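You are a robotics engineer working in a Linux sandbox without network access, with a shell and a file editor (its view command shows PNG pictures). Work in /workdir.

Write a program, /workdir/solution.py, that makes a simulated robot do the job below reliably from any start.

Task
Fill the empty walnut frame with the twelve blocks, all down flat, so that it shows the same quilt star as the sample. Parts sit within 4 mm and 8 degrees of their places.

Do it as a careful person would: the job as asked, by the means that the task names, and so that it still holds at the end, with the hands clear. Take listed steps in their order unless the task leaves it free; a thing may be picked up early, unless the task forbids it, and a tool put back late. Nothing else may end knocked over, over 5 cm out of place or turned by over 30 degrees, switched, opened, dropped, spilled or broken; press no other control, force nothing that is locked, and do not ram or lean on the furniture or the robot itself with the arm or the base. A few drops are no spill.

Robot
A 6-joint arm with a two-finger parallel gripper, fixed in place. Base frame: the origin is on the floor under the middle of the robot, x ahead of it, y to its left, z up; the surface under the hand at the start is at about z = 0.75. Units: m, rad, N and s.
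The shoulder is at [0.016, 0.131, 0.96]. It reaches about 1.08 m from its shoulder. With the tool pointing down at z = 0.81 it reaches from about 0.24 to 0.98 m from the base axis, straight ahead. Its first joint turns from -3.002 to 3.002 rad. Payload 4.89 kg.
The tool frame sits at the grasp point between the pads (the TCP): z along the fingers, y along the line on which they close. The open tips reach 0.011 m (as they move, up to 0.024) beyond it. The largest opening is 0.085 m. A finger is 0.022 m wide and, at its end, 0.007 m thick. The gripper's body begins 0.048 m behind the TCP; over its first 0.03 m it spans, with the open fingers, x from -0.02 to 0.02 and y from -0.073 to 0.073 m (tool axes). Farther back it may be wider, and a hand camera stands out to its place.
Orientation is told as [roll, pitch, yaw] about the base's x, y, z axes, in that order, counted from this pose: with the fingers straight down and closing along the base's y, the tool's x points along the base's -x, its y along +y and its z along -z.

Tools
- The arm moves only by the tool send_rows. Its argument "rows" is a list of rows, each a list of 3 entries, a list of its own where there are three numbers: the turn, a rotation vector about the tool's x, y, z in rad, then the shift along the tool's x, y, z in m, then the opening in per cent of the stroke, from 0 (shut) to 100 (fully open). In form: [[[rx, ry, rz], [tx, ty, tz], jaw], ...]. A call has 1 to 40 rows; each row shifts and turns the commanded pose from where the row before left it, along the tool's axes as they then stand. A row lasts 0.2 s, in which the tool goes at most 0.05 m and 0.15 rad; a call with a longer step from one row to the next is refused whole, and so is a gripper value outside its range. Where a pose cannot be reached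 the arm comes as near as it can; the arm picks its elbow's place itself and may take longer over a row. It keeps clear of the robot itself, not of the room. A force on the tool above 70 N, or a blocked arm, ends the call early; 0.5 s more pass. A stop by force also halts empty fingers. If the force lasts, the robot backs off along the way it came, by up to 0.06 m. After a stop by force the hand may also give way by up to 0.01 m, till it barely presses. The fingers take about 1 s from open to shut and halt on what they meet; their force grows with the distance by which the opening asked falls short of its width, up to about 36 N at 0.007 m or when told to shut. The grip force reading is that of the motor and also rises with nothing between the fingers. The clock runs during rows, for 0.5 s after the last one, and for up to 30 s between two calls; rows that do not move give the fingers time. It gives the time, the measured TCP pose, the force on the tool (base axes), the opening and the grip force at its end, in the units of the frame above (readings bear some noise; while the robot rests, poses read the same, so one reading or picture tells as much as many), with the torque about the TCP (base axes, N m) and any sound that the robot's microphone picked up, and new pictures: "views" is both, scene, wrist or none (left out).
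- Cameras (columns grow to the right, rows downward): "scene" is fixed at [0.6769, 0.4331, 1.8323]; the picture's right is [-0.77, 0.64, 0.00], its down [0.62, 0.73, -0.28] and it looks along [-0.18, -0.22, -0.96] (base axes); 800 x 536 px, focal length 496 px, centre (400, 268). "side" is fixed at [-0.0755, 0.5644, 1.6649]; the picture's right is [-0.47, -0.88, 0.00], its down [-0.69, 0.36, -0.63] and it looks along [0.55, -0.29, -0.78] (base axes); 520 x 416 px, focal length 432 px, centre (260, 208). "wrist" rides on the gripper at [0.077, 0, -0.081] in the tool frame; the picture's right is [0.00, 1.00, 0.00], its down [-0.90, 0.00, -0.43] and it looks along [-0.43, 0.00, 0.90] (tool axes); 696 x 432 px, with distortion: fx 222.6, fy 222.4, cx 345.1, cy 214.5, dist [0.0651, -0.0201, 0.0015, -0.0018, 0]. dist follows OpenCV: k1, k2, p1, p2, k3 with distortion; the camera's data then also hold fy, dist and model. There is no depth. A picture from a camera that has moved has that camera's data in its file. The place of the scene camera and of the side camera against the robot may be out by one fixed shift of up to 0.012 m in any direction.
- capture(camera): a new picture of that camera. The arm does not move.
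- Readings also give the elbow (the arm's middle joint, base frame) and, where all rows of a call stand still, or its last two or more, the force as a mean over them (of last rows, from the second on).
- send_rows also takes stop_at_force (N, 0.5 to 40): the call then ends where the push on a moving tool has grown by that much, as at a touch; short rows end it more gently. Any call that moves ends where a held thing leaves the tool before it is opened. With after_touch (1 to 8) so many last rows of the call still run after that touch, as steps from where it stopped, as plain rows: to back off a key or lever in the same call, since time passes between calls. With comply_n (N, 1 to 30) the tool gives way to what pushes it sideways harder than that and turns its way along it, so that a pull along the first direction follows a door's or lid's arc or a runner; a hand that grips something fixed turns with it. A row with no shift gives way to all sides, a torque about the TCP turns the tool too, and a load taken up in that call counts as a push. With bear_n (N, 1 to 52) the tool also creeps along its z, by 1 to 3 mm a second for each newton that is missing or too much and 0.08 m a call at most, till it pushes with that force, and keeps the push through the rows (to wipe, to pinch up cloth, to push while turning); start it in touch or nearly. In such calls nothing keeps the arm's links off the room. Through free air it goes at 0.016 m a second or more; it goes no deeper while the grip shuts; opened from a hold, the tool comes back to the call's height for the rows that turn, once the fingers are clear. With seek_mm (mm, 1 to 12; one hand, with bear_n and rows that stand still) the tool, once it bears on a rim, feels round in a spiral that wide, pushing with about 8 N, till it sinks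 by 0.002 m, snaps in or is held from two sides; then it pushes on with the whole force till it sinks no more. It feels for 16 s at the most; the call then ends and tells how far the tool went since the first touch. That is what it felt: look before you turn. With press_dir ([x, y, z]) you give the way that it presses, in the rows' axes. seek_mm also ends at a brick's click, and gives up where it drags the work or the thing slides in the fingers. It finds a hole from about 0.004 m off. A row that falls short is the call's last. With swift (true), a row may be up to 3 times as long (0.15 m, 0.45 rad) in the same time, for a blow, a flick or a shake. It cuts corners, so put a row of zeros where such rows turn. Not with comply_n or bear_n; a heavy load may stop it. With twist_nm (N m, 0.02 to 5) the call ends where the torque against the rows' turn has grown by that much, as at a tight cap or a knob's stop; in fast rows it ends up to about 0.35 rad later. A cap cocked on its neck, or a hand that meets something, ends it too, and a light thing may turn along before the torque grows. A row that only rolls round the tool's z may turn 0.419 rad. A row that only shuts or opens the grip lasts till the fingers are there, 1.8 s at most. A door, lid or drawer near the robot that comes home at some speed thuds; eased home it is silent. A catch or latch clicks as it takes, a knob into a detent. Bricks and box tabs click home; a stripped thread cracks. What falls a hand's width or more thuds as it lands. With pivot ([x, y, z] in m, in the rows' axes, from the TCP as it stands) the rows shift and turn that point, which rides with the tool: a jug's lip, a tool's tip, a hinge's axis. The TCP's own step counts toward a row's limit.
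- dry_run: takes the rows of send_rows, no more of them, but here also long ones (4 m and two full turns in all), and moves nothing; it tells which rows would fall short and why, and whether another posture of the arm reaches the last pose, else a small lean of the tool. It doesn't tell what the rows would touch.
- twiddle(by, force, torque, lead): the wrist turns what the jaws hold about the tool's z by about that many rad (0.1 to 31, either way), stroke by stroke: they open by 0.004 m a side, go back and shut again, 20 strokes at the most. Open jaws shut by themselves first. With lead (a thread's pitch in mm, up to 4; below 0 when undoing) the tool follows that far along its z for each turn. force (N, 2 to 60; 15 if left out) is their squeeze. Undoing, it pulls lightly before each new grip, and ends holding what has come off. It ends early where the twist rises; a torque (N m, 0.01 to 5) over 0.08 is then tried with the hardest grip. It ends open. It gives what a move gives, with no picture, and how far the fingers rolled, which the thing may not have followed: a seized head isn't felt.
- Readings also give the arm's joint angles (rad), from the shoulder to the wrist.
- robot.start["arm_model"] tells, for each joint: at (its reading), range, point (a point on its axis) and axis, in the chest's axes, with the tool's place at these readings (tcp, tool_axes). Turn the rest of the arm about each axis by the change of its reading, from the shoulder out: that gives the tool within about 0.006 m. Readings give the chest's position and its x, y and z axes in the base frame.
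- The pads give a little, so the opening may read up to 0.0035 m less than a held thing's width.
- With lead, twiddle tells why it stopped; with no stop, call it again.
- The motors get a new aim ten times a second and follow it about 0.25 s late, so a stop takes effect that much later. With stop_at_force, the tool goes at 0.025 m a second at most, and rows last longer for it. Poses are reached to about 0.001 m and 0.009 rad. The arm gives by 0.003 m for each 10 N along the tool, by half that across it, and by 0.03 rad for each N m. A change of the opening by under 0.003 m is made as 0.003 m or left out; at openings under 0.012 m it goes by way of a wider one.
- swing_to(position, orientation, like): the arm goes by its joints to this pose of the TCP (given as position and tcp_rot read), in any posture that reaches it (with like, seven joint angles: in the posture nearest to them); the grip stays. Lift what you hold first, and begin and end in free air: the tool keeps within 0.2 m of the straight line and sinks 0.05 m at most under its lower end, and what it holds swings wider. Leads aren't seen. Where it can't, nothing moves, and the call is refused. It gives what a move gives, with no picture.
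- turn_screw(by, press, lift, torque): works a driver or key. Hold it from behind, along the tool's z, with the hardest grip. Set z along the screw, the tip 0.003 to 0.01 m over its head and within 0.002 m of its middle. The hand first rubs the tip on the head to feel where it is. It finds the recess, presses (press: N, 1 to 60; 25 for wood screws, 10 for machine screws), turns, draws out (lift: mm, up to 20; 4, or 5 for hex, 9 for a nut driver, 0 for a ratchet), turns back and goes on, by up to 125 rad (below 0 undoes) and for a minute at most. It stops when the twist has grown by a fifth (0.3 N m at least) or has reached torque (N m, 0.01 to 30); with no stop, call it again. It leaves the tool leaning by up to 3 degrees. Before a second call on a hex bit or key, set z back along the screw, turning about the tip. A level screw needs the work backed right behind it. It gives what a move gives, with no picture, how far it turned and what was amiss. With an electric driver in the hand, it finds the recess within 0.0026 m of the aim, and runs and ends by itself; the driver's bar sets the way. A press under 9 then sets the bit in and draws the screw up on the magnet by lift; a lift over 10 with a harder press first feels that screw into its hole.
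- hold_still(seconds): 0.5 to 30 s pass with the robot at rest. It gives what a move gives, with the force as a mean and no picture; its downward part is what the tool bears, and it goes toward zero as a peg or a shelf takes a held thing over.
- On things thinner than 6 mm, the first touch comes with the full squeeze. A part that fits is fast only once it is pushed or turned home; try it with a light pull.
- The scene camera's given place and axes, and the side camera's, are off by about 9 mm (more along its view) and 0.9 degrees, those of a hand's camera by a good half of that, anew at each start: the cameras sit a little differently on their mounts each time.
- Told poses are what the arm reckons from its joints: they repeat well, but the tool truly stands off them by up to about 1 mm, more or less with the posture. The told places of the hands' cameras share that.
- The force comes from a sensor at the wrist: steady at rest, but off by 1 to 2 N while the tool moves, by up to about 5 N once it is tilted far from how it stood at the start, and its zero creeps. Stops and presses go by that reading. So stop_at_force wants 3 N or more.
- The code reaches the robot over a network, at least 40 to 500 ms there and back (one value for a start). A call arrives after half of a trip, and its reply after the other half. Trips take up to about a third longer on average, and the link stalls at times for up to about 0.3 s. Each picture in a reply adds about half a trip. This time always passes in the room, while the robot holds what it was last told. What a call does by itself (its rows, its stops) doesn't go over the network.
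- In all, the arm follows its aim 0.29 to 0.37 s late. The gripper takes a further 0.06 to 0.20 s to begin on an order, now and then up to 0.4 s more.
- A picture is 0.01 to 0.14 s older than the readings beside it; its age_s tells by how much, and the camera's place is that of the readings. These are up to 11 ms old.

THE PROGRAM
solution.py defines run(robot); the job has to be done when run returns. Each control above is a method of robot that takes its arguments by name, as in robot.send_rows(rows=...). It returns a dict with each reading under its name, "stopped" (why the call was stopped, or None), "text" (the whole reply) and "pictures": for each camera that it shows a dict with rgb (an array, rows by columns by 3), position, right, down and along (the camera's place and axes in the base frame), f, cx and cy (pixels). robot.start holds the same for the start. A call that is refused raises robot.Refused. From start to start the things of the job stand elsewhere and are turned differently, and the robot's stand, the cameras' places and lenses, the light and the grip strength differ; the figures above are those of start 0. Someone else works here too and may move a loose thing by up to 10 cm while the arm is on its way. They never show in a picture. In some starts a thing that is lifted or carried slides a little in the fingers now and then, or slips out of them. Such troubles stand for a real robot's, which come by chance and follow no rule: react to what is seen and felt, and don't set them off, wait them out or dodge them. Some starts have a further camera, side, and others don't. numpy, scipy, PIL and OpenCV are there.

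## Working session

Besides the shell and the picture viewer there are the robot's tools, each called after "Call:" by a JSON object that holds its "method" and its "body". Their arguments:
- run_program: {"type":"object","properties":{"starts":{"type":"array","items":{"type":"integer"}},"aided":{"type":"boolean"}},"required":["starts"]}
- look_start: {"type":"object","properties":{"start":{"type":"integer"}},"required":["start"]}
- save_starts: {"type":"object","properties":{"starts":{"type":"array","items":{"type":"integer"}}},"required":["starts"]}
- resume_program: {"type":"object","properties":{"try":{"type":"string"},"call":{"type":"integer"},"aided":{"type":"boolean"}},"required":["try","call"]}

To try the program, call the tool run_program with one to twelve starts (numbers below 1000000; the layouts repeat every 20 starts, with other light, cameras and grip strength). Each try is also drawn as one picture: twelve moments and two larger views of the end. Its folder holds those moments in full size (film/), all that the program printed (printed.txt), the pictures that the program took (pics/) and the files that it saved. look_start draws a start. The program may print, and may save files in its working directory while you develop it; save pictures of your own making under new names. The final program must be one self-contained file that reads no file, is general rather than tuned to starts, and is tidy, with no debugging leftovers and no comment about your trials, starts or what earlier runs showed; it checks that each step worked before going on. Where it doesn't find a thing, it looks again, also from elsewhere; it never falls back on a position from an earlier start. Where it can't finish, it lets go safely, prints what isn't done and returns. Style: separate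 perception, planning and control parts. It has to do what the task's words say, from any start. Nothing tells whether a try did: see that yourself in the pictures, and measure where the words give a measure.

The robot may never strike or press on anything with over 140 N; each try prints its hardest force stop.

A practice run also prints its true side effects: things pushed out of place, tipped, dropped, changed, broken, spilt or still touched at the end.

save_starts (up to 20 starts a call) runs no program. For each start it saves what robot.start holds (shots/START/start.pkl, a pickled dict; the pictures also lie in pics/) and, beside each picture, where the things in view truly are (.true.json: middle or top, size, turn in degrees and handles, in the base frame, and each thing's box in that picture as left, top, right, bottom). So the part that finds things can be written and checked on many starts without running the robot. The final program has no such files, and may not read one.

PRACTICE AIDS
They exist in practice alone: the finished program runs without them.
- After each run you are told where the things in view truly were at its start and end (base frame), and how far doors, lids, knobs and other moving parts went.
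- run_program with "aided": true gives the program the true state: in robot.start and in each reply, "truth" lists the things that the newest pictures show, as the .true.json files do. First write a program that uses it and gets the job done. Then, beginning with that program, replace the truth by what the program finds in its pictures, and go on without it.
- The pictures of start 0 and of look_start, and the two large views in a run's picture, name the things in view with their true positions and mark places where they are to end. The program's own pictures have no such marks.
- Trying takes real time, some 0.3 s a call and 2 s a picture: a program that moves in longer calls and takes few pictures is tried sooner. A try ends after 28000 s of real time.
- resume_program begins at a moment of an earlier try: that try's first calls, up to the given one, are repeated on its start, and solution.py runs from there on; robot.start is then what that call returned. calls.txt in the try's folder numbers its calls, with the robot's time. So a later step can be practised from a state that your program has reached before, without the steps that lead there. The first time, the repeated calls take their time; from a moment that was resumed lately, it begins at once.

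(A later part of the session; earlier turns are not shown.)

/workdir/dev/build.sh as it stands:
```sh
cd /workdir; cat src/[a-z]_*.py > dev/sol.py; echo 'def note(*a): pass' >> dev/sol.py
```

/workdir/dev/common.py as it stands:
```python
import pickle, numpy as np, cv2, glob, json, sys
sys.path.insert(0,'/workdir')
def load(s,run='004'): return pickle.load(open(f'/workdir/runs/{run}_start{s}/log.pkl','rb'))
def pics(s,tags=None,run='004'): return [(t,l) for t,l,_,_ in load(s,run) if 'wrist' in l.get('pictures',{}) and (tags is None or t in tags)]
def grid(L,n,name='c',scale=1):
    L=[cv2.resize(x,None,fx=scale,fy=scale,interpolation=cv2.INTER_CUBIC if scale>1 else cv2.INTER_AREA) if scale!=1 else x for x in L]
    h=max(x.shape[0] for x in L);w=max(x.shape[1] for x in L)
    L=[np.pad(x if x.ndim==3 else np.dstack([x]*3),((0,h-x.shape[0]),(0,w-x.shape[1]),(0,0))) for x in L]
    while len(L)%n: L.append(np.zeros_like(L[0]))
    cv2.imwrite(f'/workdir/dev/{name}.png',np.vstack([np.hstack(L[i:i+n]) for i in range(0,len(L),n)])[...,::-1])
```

```bash
cd /workdir && cat src/g_plan.py
```

```text
# ======================================================================================
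# Planning
# ======================================================================================

CAMERA = np.array([0.077, 0.0, -0.081])
WIDE, NARROW = 0.048, 0.041
LOOK_BACK = 0.07
DETOUR = 1.5
BITES = ((0.0115, 0.8, 0.0), (0.017, 0.45, 0.01), (0.007, 0.9, 0.8))  # depth, least squareness to the face, cost
CARRY_Z = TABLE_Z + FLOOR_HEIGHT + 3 * BLOCK_HALF[2] + 0.007
SQUARE_TURNS = Rotation.create_group("O").as_matrix()


class Reach:
    """What the arm can reach, from the joint axes that it reports."""
    TWIST_LIMIT = 2.85

    def __init__(self, start):
        model, chest = start["arm_model"], np.array(start["chest axes"])
        point, axis = np.array(model["point"]), np.array(model["axis"])
        wrist = point[6] + axis[6] * ((point[5] - point[6]) @ axis[6])
        upper, fore, self.knuckle = (np.linalg.norm(np.cross(a - b, axis[1]))
                                     for a, b in ((point[1], point[3]), (point[3], point[4]), (point[4], wrist)))
        self.span = upper + fore
        self.base = start["chest position"] + point[0] @ chest
        self.offset = (wrist - point[0]) @ axis[1]
        self.tool = np.linalg.norm(model["tcp"] - wrist)

    def posture(self, position, axes):
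        """The first and the last joint's angles, and by how much the arm could still stretch."""
        wrist = position - self.tool * axes[:, 2] - self.base
        heading = np.arctan2(wrist[1], wrist[0]) - np.arcsin(min(self.offset / np.hypot(*wrist[:2]), 1))
        across = np.array([-np.sin(heading), np.cos(heading), 0])
        ahead = unit(np.cross(axes[:, 2], across))
        slack = self.span - np.linalg.norm(wrist - self.knuckle * ahead - self.offset * across)
        return heading, np.arctan2(ahead @ axes[:, 1], -ahead @ axes[:, 0]), slack

    def pose(self, position, axes):
        """That tool pose, with its yaw wound the way the wrist has to turn."""
        roll, pitch, yaw = Rotation.from_matrix(axes @ TOOL_DOWN).as_euler("xyz")
        heading, twist, _ = self.posture(position, axes)
        return Pose(position, heading - twist + wrap(yaw - heading + twist), pitch, roll)

    def holding(self, held, target):
        """The tool pose that puts a held block at a target."""
        axes = target.axes @ held.axes.T
        return self.pose(target.centre - axes @ held.centre, axes)

    def strain(self, pose):
        """0 for an easy pose, rising towards the limits and infinite beyond them."""
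        heading, twist, slack = self.posture(pose.position, pose.axes)
        twist = abs(heading - pose.yaw + wrap(twist - heading + pose.yaw))
        if slack < 0.007 or twist > self.TWIST_LIMIT:
            return np.inf
        return 15 * max(0.025 - slack, 0) + max(twist - 2.6, 0)

    def bearing(self, point):
        return np.arctan2(*(point - self.base)[1::-1])

    def looking(self, target, distance, yaw=0.0, lean=0.0):
        """A pose that shows a point clear of the fingers, leaning outwards as far as it has to."""
        outward = turn(2, self.bearing(target))
        for extra in np.arange(0, 0.9, 0.1):
            axes = outward @ turn(1, -extra) @ outward.T @ turn(2, yaw) @ turn(1, -lean) @ TOOL_DOWN
            pose = self.pose(target - axes @ (distance * unit(np.array([-0.2, 0, 1])) + CAMERA), axes)
            if self.strain(pose) < 0.1:
                break
        return pose


@dataclass
class Scene:
    """What is known of the table.

    `ground` spans the part of it that is in use, `balked` holds the tool poses at which
    the hand met something, and `to_look_at` the places where a block was lost sight of.
    """
    frame: Box = None
    sample: list = field(default_factory=list)
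    star: dict = field(default_factory=dict)
    loose: list = field(default_factory=list)
    filled: set = field(default_factory=set)
    relief: Relief = field(default_factory=Relief)
    ground: list = field(default_factory=list)
    balked: list = field(default_factory=list)
    to_look_at: list = field(default_factory=list)

    def seated_blocks(self, frame=None):
        return [seated(frame or self.frame, cell, self.star[cell]) for cell in self.filled]

    def obstacles(self, but=None):
        boxes = [self.frame, *self.seated_blocks(), *self.loose]
        boxes += [replace(box, half=box.half + 0.008) for box in self.sample]
        return [box for box in boxes if box is not None and box is not but]

    def missing(self, colour):
        """How many blocks of a colour are neither in the frame nor known to lie about."""
        wanted = sum(design[0] == colour for cell, design in self.star.items() if cell not in self.filled)
        return wanted - sum(block.colour == colour for block in self.loose)

    def add_block(self, block):
        """Note a block that has been found, which may be sitting in a cell of its design."""
        for cell in set(CELLS) - self.filled:
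            place = seated(self.frame, cell, self.star[cell]).twin_like(block)
            if (place.colour == block.colour and np.abs(place.centre - block.centre).max() < 0.0025
                    and np.sum(place.axes * block.axes) > 2.99):
                self.filled.add(cell)
                return
        self.loose.append(block)

    def forget(self, block):
        """Drop what is known of a block and have its place looked at."""
        self.loose.remove(block)
        self.to_look_at.append(block.centre)

    def empty_neighbours(self, cell):
        return [other for other in CELLS
                if other not in self.filled and np.abs(np.subtract(cell, other)).sum() == 1]

    def open_cells(self, colour):
        """Empty cells for a colour, but none that would leave no room for a finger by a corner."""
        return [cell for cell, design in self.star.items() if design[0] == colour and cell not in self.filled
                and not any(is_corner(other) and len(self.empty_neighbours(other)) == 1
                            for other in self.empty_neighbours(cell))]


def is_corner(cell):
    return abs(cell[0]) == abs(cell[1])


@lru_cache
def hand_points(opening, spacing):
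    """Points on the gripper, its camera and the wrist, in the tool frame; dense on the pads."""
    boxes = hand_boxes(opening) + [Box(CAMERA + [0.006, 0, -0.016], np.eye(3), np.full(3, 0.024)),
                                   Box(np.array([0, 0, -0.23]), np.eye(3), np.array([0.045, 0.045, 0.075]))]
    return np.concatenate([box.skin(spacing * (1 if i < 2 else 2 if i < 6 else 4)) for i, box in enumerate(boxes)])


def clearance(points, boxes):
    """The least distance of points from the table and from the boxes, up to 0.02."""
    gap = min(points[:, 2].min() - TABLE_Z, 0.02)
    for box in boxes:
        near = points[np.abs(points - box.centre).max(1) < np.linalg.norm(box.half) + 0.02]
        if len(near):
            gap = min(gap, box.distance(near).min())
    return gap


def hand_cost(scene, reach, poses, opening, obstacles):
    """What speaks against the hand being at these poses; infinite if it can't be."""
    strain = max(reach.strain(pose) for pose in poses)
    if strain == np.inf:
        return np.inf
    points = np.concatenate([pose.position + hand_points(opening, 0.005) @ pose.axes.T for pose in poses])
    gap = clearance(points, obstacles)
    if gap < 0.0005:
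        return np.inf
    return strain + np.interp(gap, [0.0005, 0.002, 0.005], [1.2, 0.18, 0]) + 0.2 * np.sqrt(scene.relief.doubt(points).sum())


def plan_looks(scene, reach, place, swings, yaw):
    """Poses that show a place from sides swung round it, beginning at the end nearer to a yaw."""
    def cost(option):
        return 8 * option[0] + hand_cost(scene, reach, [option[1].shifted(-0.015 * UP)], WIDE, scene.obstacles())

    poses = []
    for swing in swings:
        options = [(distance - 0.2 * lean, reach.looking(place, distance, reach.bearing(place) + swing, lean))
                   for distance, lean in product((0.19, 0.23, 0.27, 0.33), (0.3, 0.0))]
        poses.append(min(options, key=cost)[1])
    return poses[::-1] if yaw > poses[1].yaw else poses


# ---- taking a block and putting it down ----------------------------------------------

@dataclass
class Grasp:
    block: Block
    held: Block
    pose: Pose
    opening: float
    cost: float

    @property
    def shows_block(self):
        """Whether one look from just above this grasp is enough to measure the block."""
        eye = self.pose.backed(LOOK_BACK).position + self.pose.axes @ CAMERA
        return self.block.lies_flat and unit(eye - self.block.centre)[2] > 0.75


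@dataclass
class Placing:
    """Where a held block is to go: into a cell, or without one onto a free spot of the table."""
    cell: tuple
    target: Block
    cost: float


def grasps(reach, block):
    """Ways to take a block by two opposite sides: shallow enough for the frame, deep, or by a pinch."""
    for index, sign, lean in product((0, 1), (1, -1), np.radians(np.arange(-60, 61, 10))):
        across = sign * block.axes[:, index]
        if abs(across[2]) > 0.65:
            continue
        down = unit(across * across[2] - UP)
        axes = np.column_stack([np.cross(across, down), across, down]) @ turn(1, lean)
        for face, (bite, least_facing, cost) in product((1 - index, 2), BITES):
            facing = -block.axes[:, face] @ axes[:, 2]
            normal, facing = block.axes[:, face] * np.sign(facing), abs(facing)
            if facing < least_facing:
                continue
            aim = block.centre + (BLOCK_HALF[face] - bite / 2) * normal
            depth = (bite / 2 - PAD_HALF_WIDTH * abs(normal @ axes[:, 0])) / facing - finger_reach(2 * BLOCK_HALF[0])
            pose = reach.pose(aim + depth * axes[:, 2], axes)
            for opening, extra in ((WIDE, 0.0), (NARROW, 0.1)):
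                yield Grasp(block, in_hand(block, pose), pose, opening, cost + extra + 1.5 * abs(lean))


def grasp_cost(scene, reach, grasp):
    """What speaks against a grasp where the block lies, such as a like one that was balked."""
    cost = hand_cost(scene, reach, [grasp.pose.backed(distance) for distance in (0, 0.02, 0.045, LOOK_BACK)],
                     grasp.opening, scene.obstacles(but=grasp.block))
    for pose in scene.balked:
        if np.linalg.norm(pose.position - grasp.pose.position) < 0.03:
            alike = np.sum(pose.axes * grasp.pose.axes, axis=0)
            same_sides, same_approach = abs(alike[1]) > 0.8, alike[2] > 0.97
            cost += 0.3 * same_sides + 0.3 * same_approach + 0.4 * (same_sides and same_approach)
    return cost


def lifting_way(scene, reach, grasp):
    """The direction in which to lift: straight up, or towards the robot from under something."""
    def cost(slant):
        way = UP + slant * back
        poses = [grasp.pose.shifted(rise * way) for rise in (0.012, 0.024, 0.036)]
        load = np.concatenate([carried(grasp.held, pose).skin(0.006) for pose in poses])
        others = scene.obstacles(but=grasp.block)
        return (0.4 * slant + min(hand_cost(scene, reach, poses, NARROW, others), 5) + (clearance(load, others) < 0)
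                + 0.2 * np.sqrt(scene.relief.doubt(load).sum()))

    back = unit((reach.base - grasp.pose.position) * [1, 1, 0])
    return unit(UP + min((0, 0.4, 0.8, 1.4), key=cost) * back)


def hovering(target):
    return target.shifted(max(CARRY_Z - target.centre[2], 0) * UP)


def cell_placing(scene, reach, held, cells):
    """The best cell for a held block, with the fingers across the channel, or None."""
    options = []
    for cell in cells:
        for target in seated(scene.frame, cell, scene.star[cell]).lookalikes():
            if target.axes[2, 2] * held.axes[2, 2] > -0.75:
                continue
            poses = [reach.holding(held, place) for place in (target, hovering(target))]
            front, across = (scene.frame.axes.T @ poses[0].axes)[:2, :2].T
            if not is_corner(cell) and np.abs(across).argmax() != np.abs(cell).argmax():
                continue
            cost = hand_cost(scene, reach, poses, NARROW, scene.obstacles()) + 0.1 * (front @ cell > 0)
            options.append(Placing(cell, target, cost))
    return min((option for option in options if option.cost < np.inf), key=lambda option: option.cost, default=None)


def free_spots(scene, reach):
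    """Bare places among those where blocks and frame have lain, the roomiest first."""
    hull = cv2.convexHull(np.array(scene.ground, np.float32)[:, :2] * 1000)
    x, y = (np.arange(low, high, 0.015) for low, high in zip(hull.min((0, 1)) / 1000, hull.max((0, 1)) / 1000))
    spots = np.array([spot for spot in lattice(x, y, [TABLE_Z + BLOCK_HALF[2]])
                      if cv2.pointPolygonTest(hull, tuple(spot[:2] * 1000), False) >= 0])
    room = np.min([box.distance(spots) for box in scene.obstacles()], axis=0)
    around = spots[:, None] + lattice(*[np.linspace(-0.028, 0.028, 7)] * 2, [0.0])
    cost = 30 * np.maximum(0.06 - room, 0) + 40 * scene.relief.doubt(around).mean(1)
    cost += 2 * scene.frame.distance(spots) + 10 * np.maximum(np.linalg.norm(spots - reach.base, axis=1) - 0.8, 0)
    for box in scene.sample:
        cost += 10 * np.maximum(0.15 - box.distance(spots), 0)
    for pose in scene.balked:
        cost += np.linalg.norm(spots - pose.position, axis=1) < 0.06
    return [spots[i] for i in np.argsort(cost) if room[i] > 0.028]


def table_placing(scene, reach, held, spots, yaw):
    """The best way to lay a held block on one of the spots with the wrist near a yaw, or None.

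    It is laid on the slant, so that the wrist can take it again from all four sides.
    """
    rests = [axes for axes in SQUARE_TURNS if axes[2] @ held.axes[2] < -0.45]
    for spot in spots[:20:4]:
        options, slant = [], turn(2, reach.posture(spot, TOOL_DOWN)[0] + QUARTER / 2)
        for axes in rests:
            centre = np.r_[spot[:2], TABLE_Z + np.abs(axes[2]) @ BLOCK_HALF]
            target = replace(held, centre=centre, axes=slant @ axes, studied=False)
            poses = [reach.holding(held, place) for place in (target, hovering(target))]
            cost = hand_cost(scene, reach, poses + [poses[0].backed(LOOK_BACK)], WIDE, scene.obstacles())
            cost += DETOUR * (1 if target.lies_flat else 3) + 0.05 * abs(poses[0].yaw - yaw)
            options.append(Placing(None, target, cost))
        best = min(options, key=lambda option: option.cost)
        if best.cost < np.inf:
            return best
    return None


def turn_of(scene, block):
    """How late a block's turn is: first those that lie askew, then the corners; None if not yet."""
    cells = scene.open_cells(block.colour)
    if not block.lies_flat:
        return -6 - 20 * (block.centre[2] - TABLE_Z)
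    if cells:
        return scene.frame.distance(block.centre) - 0.6 * any(map(is_corner, cells))
    in_the_way = any(scene.open_cells(other.colour) and other.distance(block.centre) < 0.04 for other in scene.loose)
    return 3 if in_the_way else None


def plan_transfer(scene, reach):
    """The easiest next (grasp, placing), or None.

    A block that can't go straight into a cell is first laid down where it is easy to take.
    """
    turns = [(turn_of(scene, block), block) for block in scene.loose]
    candidates = [(late + grasp.cost, grasp) for late, block in turns if late is not None
                  for grasp in grasps(reach, block)]
    spots, best, least = free_spots(scene, reach), None, np.inf
    for cost, grasp in sorted(candidates, key=lambda candidate: candidate[0]):
        if cost < least:
            cost += grasp_cost(scene, reach, grasp)
        if cost >= least:
            continue
        block = grasp.block
        rest = replace(scene, loose=[other for other in scene.loose if other is not block])
        placing = cell_placing(rest, reach, grasp.held, scene.open_cells(block.colour) if block.lies_flat else [])
        if (placing is None or placing.cost > DETOUR) and cost + DETOUR < least:
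            placing = table_placing(rest, reach, grasp.held, spots, grasp.pose.yaw) or placing
        if placing is not None:
            cost += placing.cost + 0.03 * abs(reach.holding(grasp.held, placing.target).yaw - grasp.pose.yaw)
            if cost < least:
                best, least = (grasp, placing), cost
    return best


def seating_shifts(scene, cell, tool):
    """Where a block enters its cell and where it ends, both from the cell's middle.

    It enters towards an empty neighbour and ends drawn away from it, leaving that one more room.
    """
    ways = [scene.frame.axes[:, :2] @ np.subtract(other, cell) for other in scene.empty_neighbours(cell)]
    if len(ways) == 2 and not is_corner(cell):
    entry = sum((0.003 * way for way in ways if abs(way @ tool.axes[:, 1]) < 0.5), np.zeros(3))
    return entry, -(0.001 if is_corner(cell) else 0.0015) * sum(ways, np.zeros(3))


# ---- paths ---------------------------------------------------------------------------

def plan_path(scene, reach, start, goal, held):
    """Poses that lead to the goal as low as is safe, so that a block that slips falls little."""
    load = [] if held is None else [held.skin(0.017)]
    shape = np.concatenate([hand_points(WIDE, 0.008), *load])
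    obstacles = scene.obstacles()

    def raised(pose, rise):
        for share in np.linspace(0, 1, 6):
            lifted = pose.shifted(rise * unit(UP + share * unit((reach.base - pose.position) * [1, 1, 0])))
            if reach.strain(lifted) < np.inf:
                break
        return lifted

    def path_for(rise, first, last):
        a, b = raised(start, rise), raised(goal, rise)
        early, late = a.towards(b, first).position, a.towards(b, last).position
        return [a, replace(a, position=early), replace(b, position=late), b, goal]

    def cost_of(path):
        steps = [step for a, b in zip([start] + path, path) for step in a.steps_to(b, 0.025, 0.25)]
        beyond = sum(reach.strain(step) == np.inf for step in steps)
        points = np.concatenate([step.position + shape @ step.axes.T for step in steps])
        doubt = scene.relief.doubt(points).sum() / len(shape)
        return 5 * beyond + 1000 * max(0.004 - clearance(points, obstacles), 0) + doubt

    best, least = None, np.inf
    for rise, (first, last) in product((0, 0.02, 0.05, 0.09, 0.14, 0.2), ((0, 1), (0.6, 1), (0, 0.4))):
        cost = 3 * rise + 0.04 * (last - first < 1)
        if cost < least:
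            path = path_for(rise, first, last)
            cost += cost_of(path)
            if cost < least:
                best, least = path, cost
    return best
```

```bash
cd /workdir && ls; ls -d */013* 2>/dev/null; cat dev/summ.py; cat dev/z_dev.py
```

```text
dev
pics
runs
shots
solution.py
src
start0
runs/013_start55
runs/013_start60
runs/013_start61
runs/013_start62
runs/013_start63
runs/013_start64
runs/013_start65
runs/013_start66
runs/013_start67
runs/013_start68
import sys,glob,pickle,numpy as np,re,os
for d in sorted(sum([glob.glob(f'/workdir/runs/{a}*') for a in sys.argv[1:]],[])):
    if not os.path.exists(d+'/notes.txt'): continue
    N=open(d+'/notes.txt').read().splitlines()
    print('==',os.path.basename(d),N[-1])
    for n in N:
        w=n.split()
        k=w[1] if len(w)>1 and n[0]=='[' else 'tb'
        if k=='track' and float(w[2])>0.75: continue
        if k=='held' and n.endswith('False') and 'None' not in n and max(abs(float(x)) for x in re.findall(r'-?\d+\.\d*',n))<2: continue
        if k=='frame' and max(abs(float(x)) for x in re.findall(r'-?\d+\.\d*',n))<1.2: continue
        if k=='recheck' and max(abs(float(x)) for x in re.findall(r'-?\d+\.\d*',n.split(')')[1]))<1.6: continue
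        if k=='around' and 'None' not in n: continue
        if k=='trouble' and 'slipped' in n and 'DROP' in ''.join(N): continue
        if k=='laid' and w[2]=='True' and 'True [' in n[20:] and max(abs(float(x)) for x in re.findall(r'-?\d+\.\d*',n.split('[')[-1]))<3: continue
        if k=='in' or k=='cpu': continue
        if k=='floor' and w[2]=='True' and max(abs(float(x)) for x in re.findall(r'-?\d+\.\d*',n.split(']')[1]))<2.1: continue
        if k=='placed' and w[2]=='True' and float(w[3])>0.8: continue
        if k=='plan' and 'None' not in n and abs(float(re.findall(r'-?\d+\.\d*',n.split('[')[-1])[1]))<0.01: continue
        if k=='prepared' and n.count("'")==24: continue
        if k=='final' and min(float(x) for x in re.findall(r'-?\d+\.\d*|nan',n))>0.8: print('  final ok'); continue
        print('  ',n[:220])


import pickle as _pickle, traceback as _tb, time as _time
_LOG, _NOTES = [], []
def note(*a):
    _NOTES.append(f"[{len(_LOG)}] " + " ".join(str(x) for x in a))
class _Proxy:
    def __init__(s, r):
        s.r, s.start, s.Refused = r, r.start, r.Refused
        s.keep('start', {}, r.start)
    def keep(s, n, k, l):
        d = dict(l); d['pictures'] = {c: {a: b for a, b in p.items() if a != 'rgb'} for c, p in l.get('pictures', {}).items()}
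        _LOG.append((n, k, d))
    def __getattr__(s, n):
        def call(**k):
            l = getattr(s.r, n)(**k); s.keep(n, k, l); return l
        return call
_CASES = []
_fbn = find_block_near
def find_block_near(views, colour, place, others, sample):
    plain = lambda b: dict(vars(b))
    _CASES.append((len(_LOG), [v.told_eye for v in views], colour, place, [plain(b) for b in others], [plain(b) for b in sample]))
    return _fbn(views, colour, place, others, sample)
_HELD = []
_fhb = fit_held_block
def fit_held_block(view, expected):
    _HELD.append(dict(i=len(_LOG) - 1, exp=dict(vars(expected)), mount=np.r_[(view.eye - view.told_eye) @ view.told_axes, Rotation.from_matrix(view.told_axes.T @ view.axes).as_rotvec()]))
    return _fhb(view, expected)
_run = run
def run(robot):
    t = _time.process_time()
    try:
        _run(_Proxy(robot))
    except Exception:
        note(_tb.format_exc()); print(_tb.format_exc()[-600:])
    note('cpu', round(_time.process_time() - t))
    _pickle.dump(_LOG, open('log.pkl', 'wb'))
    _pickle.dump(_CASES, open('cases.pkl', 'wb'))
    _pickle.dump(_HELD, open('held.pkl', 'wb'))
    open('notes.txt', 'w').write("\n".join(_NOTES) + "\n")
```

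```bash
cd /workdir && uniq -f1 runs/013_start64/notes.txt | head -50; ls runs/013_start64; cat dev/rp.py; cat dev/t_hcases.py
```

```text
[12] cal 5 0.89
[24] prepared ['y'] [-0.0035 -0.0009  0.0022  0.0058 -0.0101 -0.003 ]
[24] plan yellow [0.998 0.427 0.761] None [-2.01  0.7   0.05  1.73]
[28] not there None Pose(position=array([0.9689463 , 0.36549236, 0.83230773]), yaw=np.float64(-2.010118148006711), pitch=np.float64(0.6981317007977319), roll=np.float64(0.0))
[28] trouble the arm has not got where it was sent
[28] plan yellow [0.998 0.427 0.761] None [-2.01  0.7   0.05  1.73]
[32] not there None Pose(position=array([0.9689463 , 0.36549236, 0.83230773]), yaw=np.float64(-2.010118148006711), pitch=np.float64(0.6981317007977319), roll=np.float64(0.0))
[32] trouble the arm has not got where it was sent
[32] plan yellow [0.998 0.427 0.761] None [-2.01  1.05  0.05  1.88]
[35] unsure yellow False [1.   0.72 0.24]
[41] free yellow [1.098 0.499 0.773] [0.24 0.85 0.47] 0.94 0.83 [0.88 0.34 0.18]
[41] around [0.998 0.427 0.77 ] yellow None
[41] free red [1.123 0.432 0.794] [ 0.41  0.3  -0.86] 0.46 -0.45 [0.44 0.86 0.24]
[41] around [0.998 0.427 0.77 ] red None
[41] free teal [0.899 0.489 0.809] [-0.04 -0.67  0.74] -0.09 -0.36 [-0.46  0.67  0.16]
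[41] around [0.998 0.427 0.77 ] teal None
[47] free yellow [1.003 0.427 0.761] [ 0.   -0.03 -1.  ] 0.86 0.86 [0.81 0.59 0.17]
[47] around [0.998 0.427 0.77 ] yellow None
[47] free red [1.039 0.462 0.769] [ 0.64  0.01 -0.77] 0.12 -0.05 [-0.1   0.92  0.2 ]
[47] around [0.998 0.427 0.77 ] red None
[47] free teal [0.922 0.46  0.77 ] [-0.7  -0.09 -0.7 ] -0.12 -0.19 [-0.44  0.55  0.2 ]
[47] around [0.998 0.427 0.77 ] teal None
[53] track 0.96 [757.  412.4] 3.36
[53] free yellow [0.749 0.409 0.774] [ 0.68  0.13 -0.72] 0.93 0.86 [0.87 0.58 0.17]
[53] around [0.757 0.413 0.77 ] yellow None
[53] free red [0.677 0.408 0.775] [-0.24 -0.97 -0.08] -0.27 -0.35 [-0.75  0.27  0.18]
[53] around [0.757 0.413 0.77 ] red None
[53] free teal [0.652 0.28  0.807] [-0.77 -0.54 -0.34] -0.13 -0.21 [-0.29  0.32  0.05]
[53] around [0.757 0.413 0.77 ] teal None
[59] free yellow [0.765 0.414 0.773] [-0.09 -0.61 -0.78] 0.9 0.8 [0.86 0.56 0.16]
[59] around [0.757 0.413 0.77 ] yellow None
[59] free red [0.652 0.384 0.806] [-0.31 -0.83 -0.46] -0.29 -0.63 [-0.86  0.13  0.18]
[59] around [0.757 0.413 0.77 ] red None
[59] free teal [0.651 0.292 0.812] [-0.54 -0.84 -0.03] -0.16 -0.38 [-0.37  0.13  0.08]
[59] around [0.757 0.413 0.77 ] teal None
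[59] plan yellow [0.983 0.122 0.761] None [-0.64  0.7   0.04  1.59]
[65] free yellow [1.064 0.197 0.763] [0.12 0.08 0.99] 0.67 0.66 [0.6  0.38 0.16]
[65] around [0.983 0.122 0.77 ] yellow None
[65] free red [0.836 0.022 0.786] [ 0.77 -0.58  0.27] -0.09 0.07 [-0.41  0.12  0.14]
[65] around [0.983 0.122 0.77 ] red None
[65] free teal [0.84  0.022 0.787] [-0.64  0.72 -0.27] -0.24 -0.21 [-0.67  0.    0.14]
[65] around [0.983 0.122 0.77 ] teal None
[71] free yellow [1.064 0.198 0.763] [-0.06 -0.12 -0.99] 0.69 0.67 [0.62 0.42 0.17]
[71] around [0.983 0.122 0.77 ] yellow None
[71] free red [0.832 0.025 0.774] [0.76 0.17 0.63] -0.05 0.12 [-0.46  0.4   0.22]
[71] around [0.983 0.122 0.77 ] red None
[71] free teal [0.838 0.02  0.795] [-0.02 -0.94 -0.33] -0.33 -0.19 [-0.83  0.    0.14]
[71] around [0.983 0.122 0.77 ] teal None
[77] free yellow [0.721 0.133 0.77 ] [-0.2 -0.4  0.9] 0.87 0.79 [0.88 0.19 0.1 ]
[77] around [0.807 0.112 0.77 ] yellow None
calls.txt
cases.pkl
film
film.png
held.pkl
log.pkl
notes.txt
pics
printed.txt
solution.py
from common import *
import os; os.system('sh /workdir/dev/build.sh')
from sol import *
import sol,time
def runlog(name):
    d=glob.glob(f'/workdir/runs/{name}*')[0] if '_' not in name else f'/workdir/runs/{name}'
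    L=pickle.load(open(d+'/log.pkl','rb'))
    files={c:sorted(glob.glob(f'{d}/pics/*_{c}.png'),key=lambda f:int(os.path.basename(f).split('_')[0])) for c in('wrist','scene','side')}
    for n,k,l in L:
        for c,p in l['pictures'].items(): p['file']=files[c].pop(0)
    return L
def rgb(l):
    for p in l['pictures'].values():
        if 'rgb' not in p: p['rgb']=cv2.imread(p['file'])[...,::-1].copy()
    return l
def mk(l,mount=np.zeros(6)):
    rgb(l); r=l['tcp_rot']; return View(l['pictures']['wrist'],Pose(np.array(l['position']),r[2],r[1],r[0]),l['gripper_width'],mount)
def shots(L): return [(i,l) for i,(n,k,l) in enumerate(L) if 'wrist' in l['pictures']]
def draw(v,boxes,col=(0,255,0),scale=1):
    im=cv2.resize(v.rgb,None,fx=scale,fy=scale,interpolation=cv2.INTER_CUBIC) if scale!=1 else v.rgb.copy()
    for b in boxes:
        c=b.corners()
        for i in range(8):
            for j in (1,2,4):
                if not i&j:
                    p=(v.project(np.linspace(c[i],c[i|j],8))+.5)*scale-.5
                    cv2.polylines(im,[(np.clip(p,-3000,3000)*8).astype(np.int32)],False,col,1,cv2.LINE_AA,3)
    return im
class Replay:
    class Refused(Exception): pass
    def __init__(s,L,stop=None): s.L=L; s.i=0; s.start=rgb(L[0][2]); s.stop=stop or len(L)-1
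    def __getattr__(s,n):
        def call(**k):
            if s.i>=s.stop: raise StopIteration
            s.i+=1; return rgb(s.L[s.i][2])
        return call
from rp import *
import copy as cp
for nm in sys.argv[1:]:
    L=runlog(nm); R=Replay(L); C=[]
    f=sol.fit_held_block
    def hook(view,expected):
        r=f(view,expected)
        C.append(dict(i=R.i,nm=nm,exp=dict(vars(expected)),mount=J.arm.mount.copy()))
        return r
    sol.fit_held_block=hook; sol.note=lambda *a:None
    J=Job(R)
    try:
        J.prepare(); J.fill()
    except (StopIteration,KeyError,RuntimeError) as e: print('ended',repr(e))
    sol.fit_held_block=f
    print(nm,R.i,len(L),len(C)); pickle.dump(C,open(f'held_{nm}.pkl','wb'))
```

```bash
cd /workdir && python3 dev/summ.py 013 | grep -v " way " | uniq -f1 | head -120
```

```text
== 013_start55 [262] cpu 48
   [12] cal 5 0.93
   [185] frame [-0.4  1.4  0. ]
   [223] frame [-1.  -1.2  0. ]
   [245] frame [0.5 1.5 0. ]
  final ok
== 013_start60 [269] cpu 44
   [12] cal 5 0.96
   [152] frame [-1.3  0.4  0. ]
   [172] held [ 0.7 -0.   2.6] False
   [242] plan red [ 0.659 -0.157  0.761] (1.5, -0.5) [-0.57  0.17  0.05  0.21]
  final ok
== 013_start61 [280] cpu 57
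   [12] cal 5 0.99
   [72] held [ 0.1 -0.2  3.1] False
   [72] track 0.72 [634.2 294. ] 1.26
   [72] frame [-1.7 -1.1  0. ]
   [82] plan yellow [0.657 0.543 0.761] (1.5, 1.5) [-0.05  0.17  0.05  0.11]
   [232] plan teal [ 0.76  -0.038  0.761] None [-0.3   0.35  0.05  1.52]
   [238] free teal [ 0.76  -0.038  0.761] [-0.02 -0.04  1.  ] 1.37 1.36 [0.88 2.02 0.68]
   [238] plan teal [ 0.76  -0.037  0.761] None [-0.3   0.35  0.05  1.52]
   [246] trouble a teal block has slipped from the fingers
   [254] recheck (1.5, 1.5) [7.5 1.9 0. ] False
   [254] free teal [0.57  0.147 0.762] [-0.03 -0.04 -1.  ] 1.42 1.4 [0.87 2.02 0.68]
  final ok
== 013_start62 [289] cpu 63
   [12] cal 5 0.88
   [24] prepared ['y', 'y', 'y', 'y', 'r', 'r', 'r', 't', 't', 't', 't'] [-0.0042  0.001   0.0016 -0.013  -0.008  -0.0012]
   [87] plan yellow [0.587 0.756 0.761] (1.5, 1.5) [1.72 0.17 0.05 0.11]
   [158] balked at [0.3 0.4 6.9] [0.09, -0.1, 0.01]
   [251] free red [0.855 0.463 0.771] [-0.54 -0.21 -0.81] 0.2 0.2 [-0.01  0.78  0.22]
   [251] around [0.746 0.404 0.77 ] red None
   [257] free red [0.867 0.47  0.762] [-0.02 -0.07  1.  ] 0.17 0.15 [0.05 0.99 0.19]
   [257] around [0.746 0.404 0.77 ] red None
   [263] free red [0.815 0.049 0.762] [-0.04 -0.02 -1.  ] 1.25 1.22 [0.7  1.88 0.68]
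  final ok
== 013_start63 [281] cpu 50
   [12] cal 5 0.96
   [76] held [ 9.8  1.2 -0. ] True
   [226] held [0.6 0.9 2.8] False
   [226] frame [1.3 0.7 0. ]
   [234] plan teal [0.699 0.511 0.761] (1.5, 0.5) [0.65 0.17 0.05 0.21]
   [245] frame [-0.8 -1.5  0. ]
   [256] plan red [ 0.76  -0.11   0.761] (-0.5, -1.5) [-2.91  0.52  0.05  0.21]
  final ok
== 013_start64 [146] cpu 452
   [12] cal 5 0.89
   [24] prepared ['y'] [-0.0035 -0.0009  0.0022  0.0058 -0.0101 -0.003 ]
   [24] plan yellow [0.998 0.427 0.761] None [-2.01  0.7   0.05  1.73]
   [28] not there None Pose(position=array([0.9689463 , 0.36549236, 0.83230773]), yaw=np.float64(-2.010118148006711), pitch=np.float64(0.6981317007977319), roll=np.float64(0.0))
   [28] trouble the arm has not got where it was sent
   [28] plan yellow [0.998 0.427 0.761] None [-2.01  0.7   0.05  1.73]
   [32] not there None Pose(position=array([0.9689463 , 0.36549236, 0.83230773]), yaw=np.float64(-2.010118148006711), pitch=np.float64(0.6981317007977319), roll=np.float64(0.0))
   [32] trouble the arm has not got where it was sent
   [32] plan yellow [0.998 0.427 0.761] None [-2.01  1.05  0.05  1.88]
   [35] unsure yellow False [1.   0.72 0.24]
   [41] free yellow [1.098 0.499 0.773] [0.24 0.85 0.47] 0.94 0.83 [0.88 0.34 0.18]
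   [41] around [0.998 0.427 0.77 ] yellow None
   [41] free red [1.123 0.432 0.794] [ 0.41  0.3  -0.86] 0.46 -0.45 [0.44 0.86 0.24]
   [41] around [0.998 0.427 0.77 ] red None
   [41] free teal [0.899 0.489 0.809] [-0.04 -0.67  0.74] -0.09 -0.36 [-0.46  0.67  0.16]
   [41] around [0.998 0.427 0.77 ] teal None
   [47] free yellow [1.003 0.427 0.761] [ 0.   -0.03 -1.  ] 0.86 0.86 [0.81 0.59 0.17]
   [47] around [0.998 0.427 0.77 ] yellow None
   [47] free red [1.039 0.462 0.769] [ 0.64  0.01 -0.77] 0.12 -0.05 [-0.1   0.92  0.2 ]
   [47] around [0.998 0.427 0.77 ] red None
   [47] free teal [0.922 0.46  0.77 ] [-0.7  -0.09 -0.7 ] -0.12 -0.19 [-0.44  0.55  0.2 ]
   [47] around [0.998 0.427 0.77 ] teal None
   [53] free yellow [0.749 0.409 0.774] [ 0.68  0.13 -0.72] 0.93 0.86 [0.87 0.58 0.17]
   [53] around [0.757 0.413 0.77 ] yellow None
   [53] free red [0.677 0.408 0.775] [-0.24 -0.97 -0.08] -0.27 -0.35 [-0.75  0.27  0.18]
   [53] around [0.757 0.413 0.77 ] red None
   [53] free teal [0.652 0.28  0.807] [-0.77 -0.54 -0.34] -0.13 -0.21 [-0.29  0.32  0.05]
   [53] around [0.757 0.413 0.77 ] teal None
   [59] free yellow [0.765 0.414 0.773] [-0.09 -0.61 -0.78] 0.9 0.8 [0.86 0.56 0.16]
   [59] around [0.757 0.413 0.77 ] yellow None
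   [59] free red [0.652 0.384 0.806] [-0.31 -0.83 -0.46] -0.29 -0.63 [-0.86  0.13  0.18]
   [59] around [0.757 0.413 0.77 ] red None
   [59] free teal [0.651 0.292 0.812] [-0.54 -0.84 -0.03] -0.16 -0.38 [-0.37  0.13  0.08]
   [59] around [0.757 0.413 0.77 ] teal None
   [59] plan yellow [0.983 0.122 0.761] None [-0.64  0.7   0.04  1.59]
   [65] free yellow [1.064 0.197 0.763] [0.12 0.08 0.99] 0.67 0.66 [0.6  0.38 0.16]
   [65] around [0.983 0.122 0.77 ] yellow None
   [65] free red [0.836 0.022 0.786] [ 0.77 -0.58  0.27] -0.09 0.07 [-0.41  0.12  0.14]
   [65] around [0.983 0.122 0.77 ] red None
   [65] free teal [0.84  0.022 0.787] [-0.64  0.72 -0.27] -0.24 -0.21 [-0.67  0.    0.14]
   [65] around [0.983 0.122 0.77 ] teal None
   [71] free yellow [1.064 0.198 0.763] [-0.06 -0.12 -0.99] 0.69 0.67 [0.62 0.42 0.17]
   [71] around [0.983 0.122 0.77 ] yellow None
   [71] free red [0.832 0.025 0.774] [0.76 0.17 0.63] -0.05 0.12 [-0.46  0.4   0.22]
   [71] around [0.983 0.122 0.77 ] red None
   [71] free teal [0.838 0.02  0.795] [-0.02 -0.94 -0.33] -0.33 -0.19 [-0.83  0.    0.14]
   [71] around [0.983 0.122 0.77 ] teal None
   [77] free yellow [0.721 0.133 0.77 ] [-0.2 -0.4  0.9] 0.87 0.79 [0.88 0.19 0.1 ]
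   [77] around [0.807 0.112 0.77 ] yellow None
   [77] free red [0.824 0.027 0.761] [ 0.04 -0.01  1.  ] 0.32 0.33 [-0.33  0.67  0.59]
   [77] around [0.807 0.112 0.77 ] red None
   [77] free teal [0.714 0.082 0.761] [-0.   -0.08  1.  ] 0.55 0.52 [-0.18  0.8   0.69]
   [77] around [0.807 0.112 0.77 ] teal None
   [83] free yellow [0.721 0.134 0.768] [-0.31 -0.14 -0.94] 0.81 0.79 [0.83 0.16 0.09]
   [83] around [0.807 0.112 0.77 ] yellow None
   [83] free red [0.806 0.157 0.761] [-0.01  0.02  1.  ] 0.33 0.33 [-0.34  0.68  0.6 ]
   [83] around [0.807 0.112 0.77 ] red None
   [83] free teal [0.714 0.082 0.762] [-0.03 -0.07  1.  ] 0.48 0.45 [-0.25  0.72  0.68]
   [83] around [0.807 0.112 0.77 ] teal None
   [89] free yellow [0.821 0.687 0.767] [-0.05 -0.07  1.  ] 0.9 0.87 [0.93 0.25 0.09]
   [89] around [0.757 0.662 0.77 ] yellow None
   [89] free red [0.788 0.595 0.77 ] [0.02 0.64 0.77] 0.13 0.35 [-0.34  0.62  0.39]
   [89] around [0.757 0.662 0.77 ] red None
   [89] free teal [0.712 0.653 0.762] [-0.01  0.   -1.  ] 0.55 0.55 [-0.23  0.83  0.74]
   [89] around [0.757 0.662 0.77 ] teal None
   [95] free yellow [0.815 0.671 0.762] [-0.    0.04 -1.  ] 0.82 0.82 [0.89 0.13 0.06]
   [95] around [0.757 0.662 0.77 ] yellow None
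   [95] free red [0.781 0.595 0.768] [1.   0.06 0.04] 0.14 0.35 [-0.23  0.69  0.34]
   [95] around [0.757 0.662 0.77 ] red None
   [95] free teal [0.712 0.653 0.762] [-0.01  0.   -1.  ] 0.5 0.51 [-0.26  0.78  0.71]
   [95] around [0.757 0.662 0.77 ] teal None
   [101] free yellow [0.649 0.326 0.773] [0.62 0.18 0.76] 0.92 0.84 [0.95 0.28 0.09]
   [101] around [0.677 0.262 0.77 ] yellow None
   [101] free red [0.795 0.258 0.785] [-0.2   0.71  0.68] -0.06 0.18 [-0.31  0.76  0.27]
```

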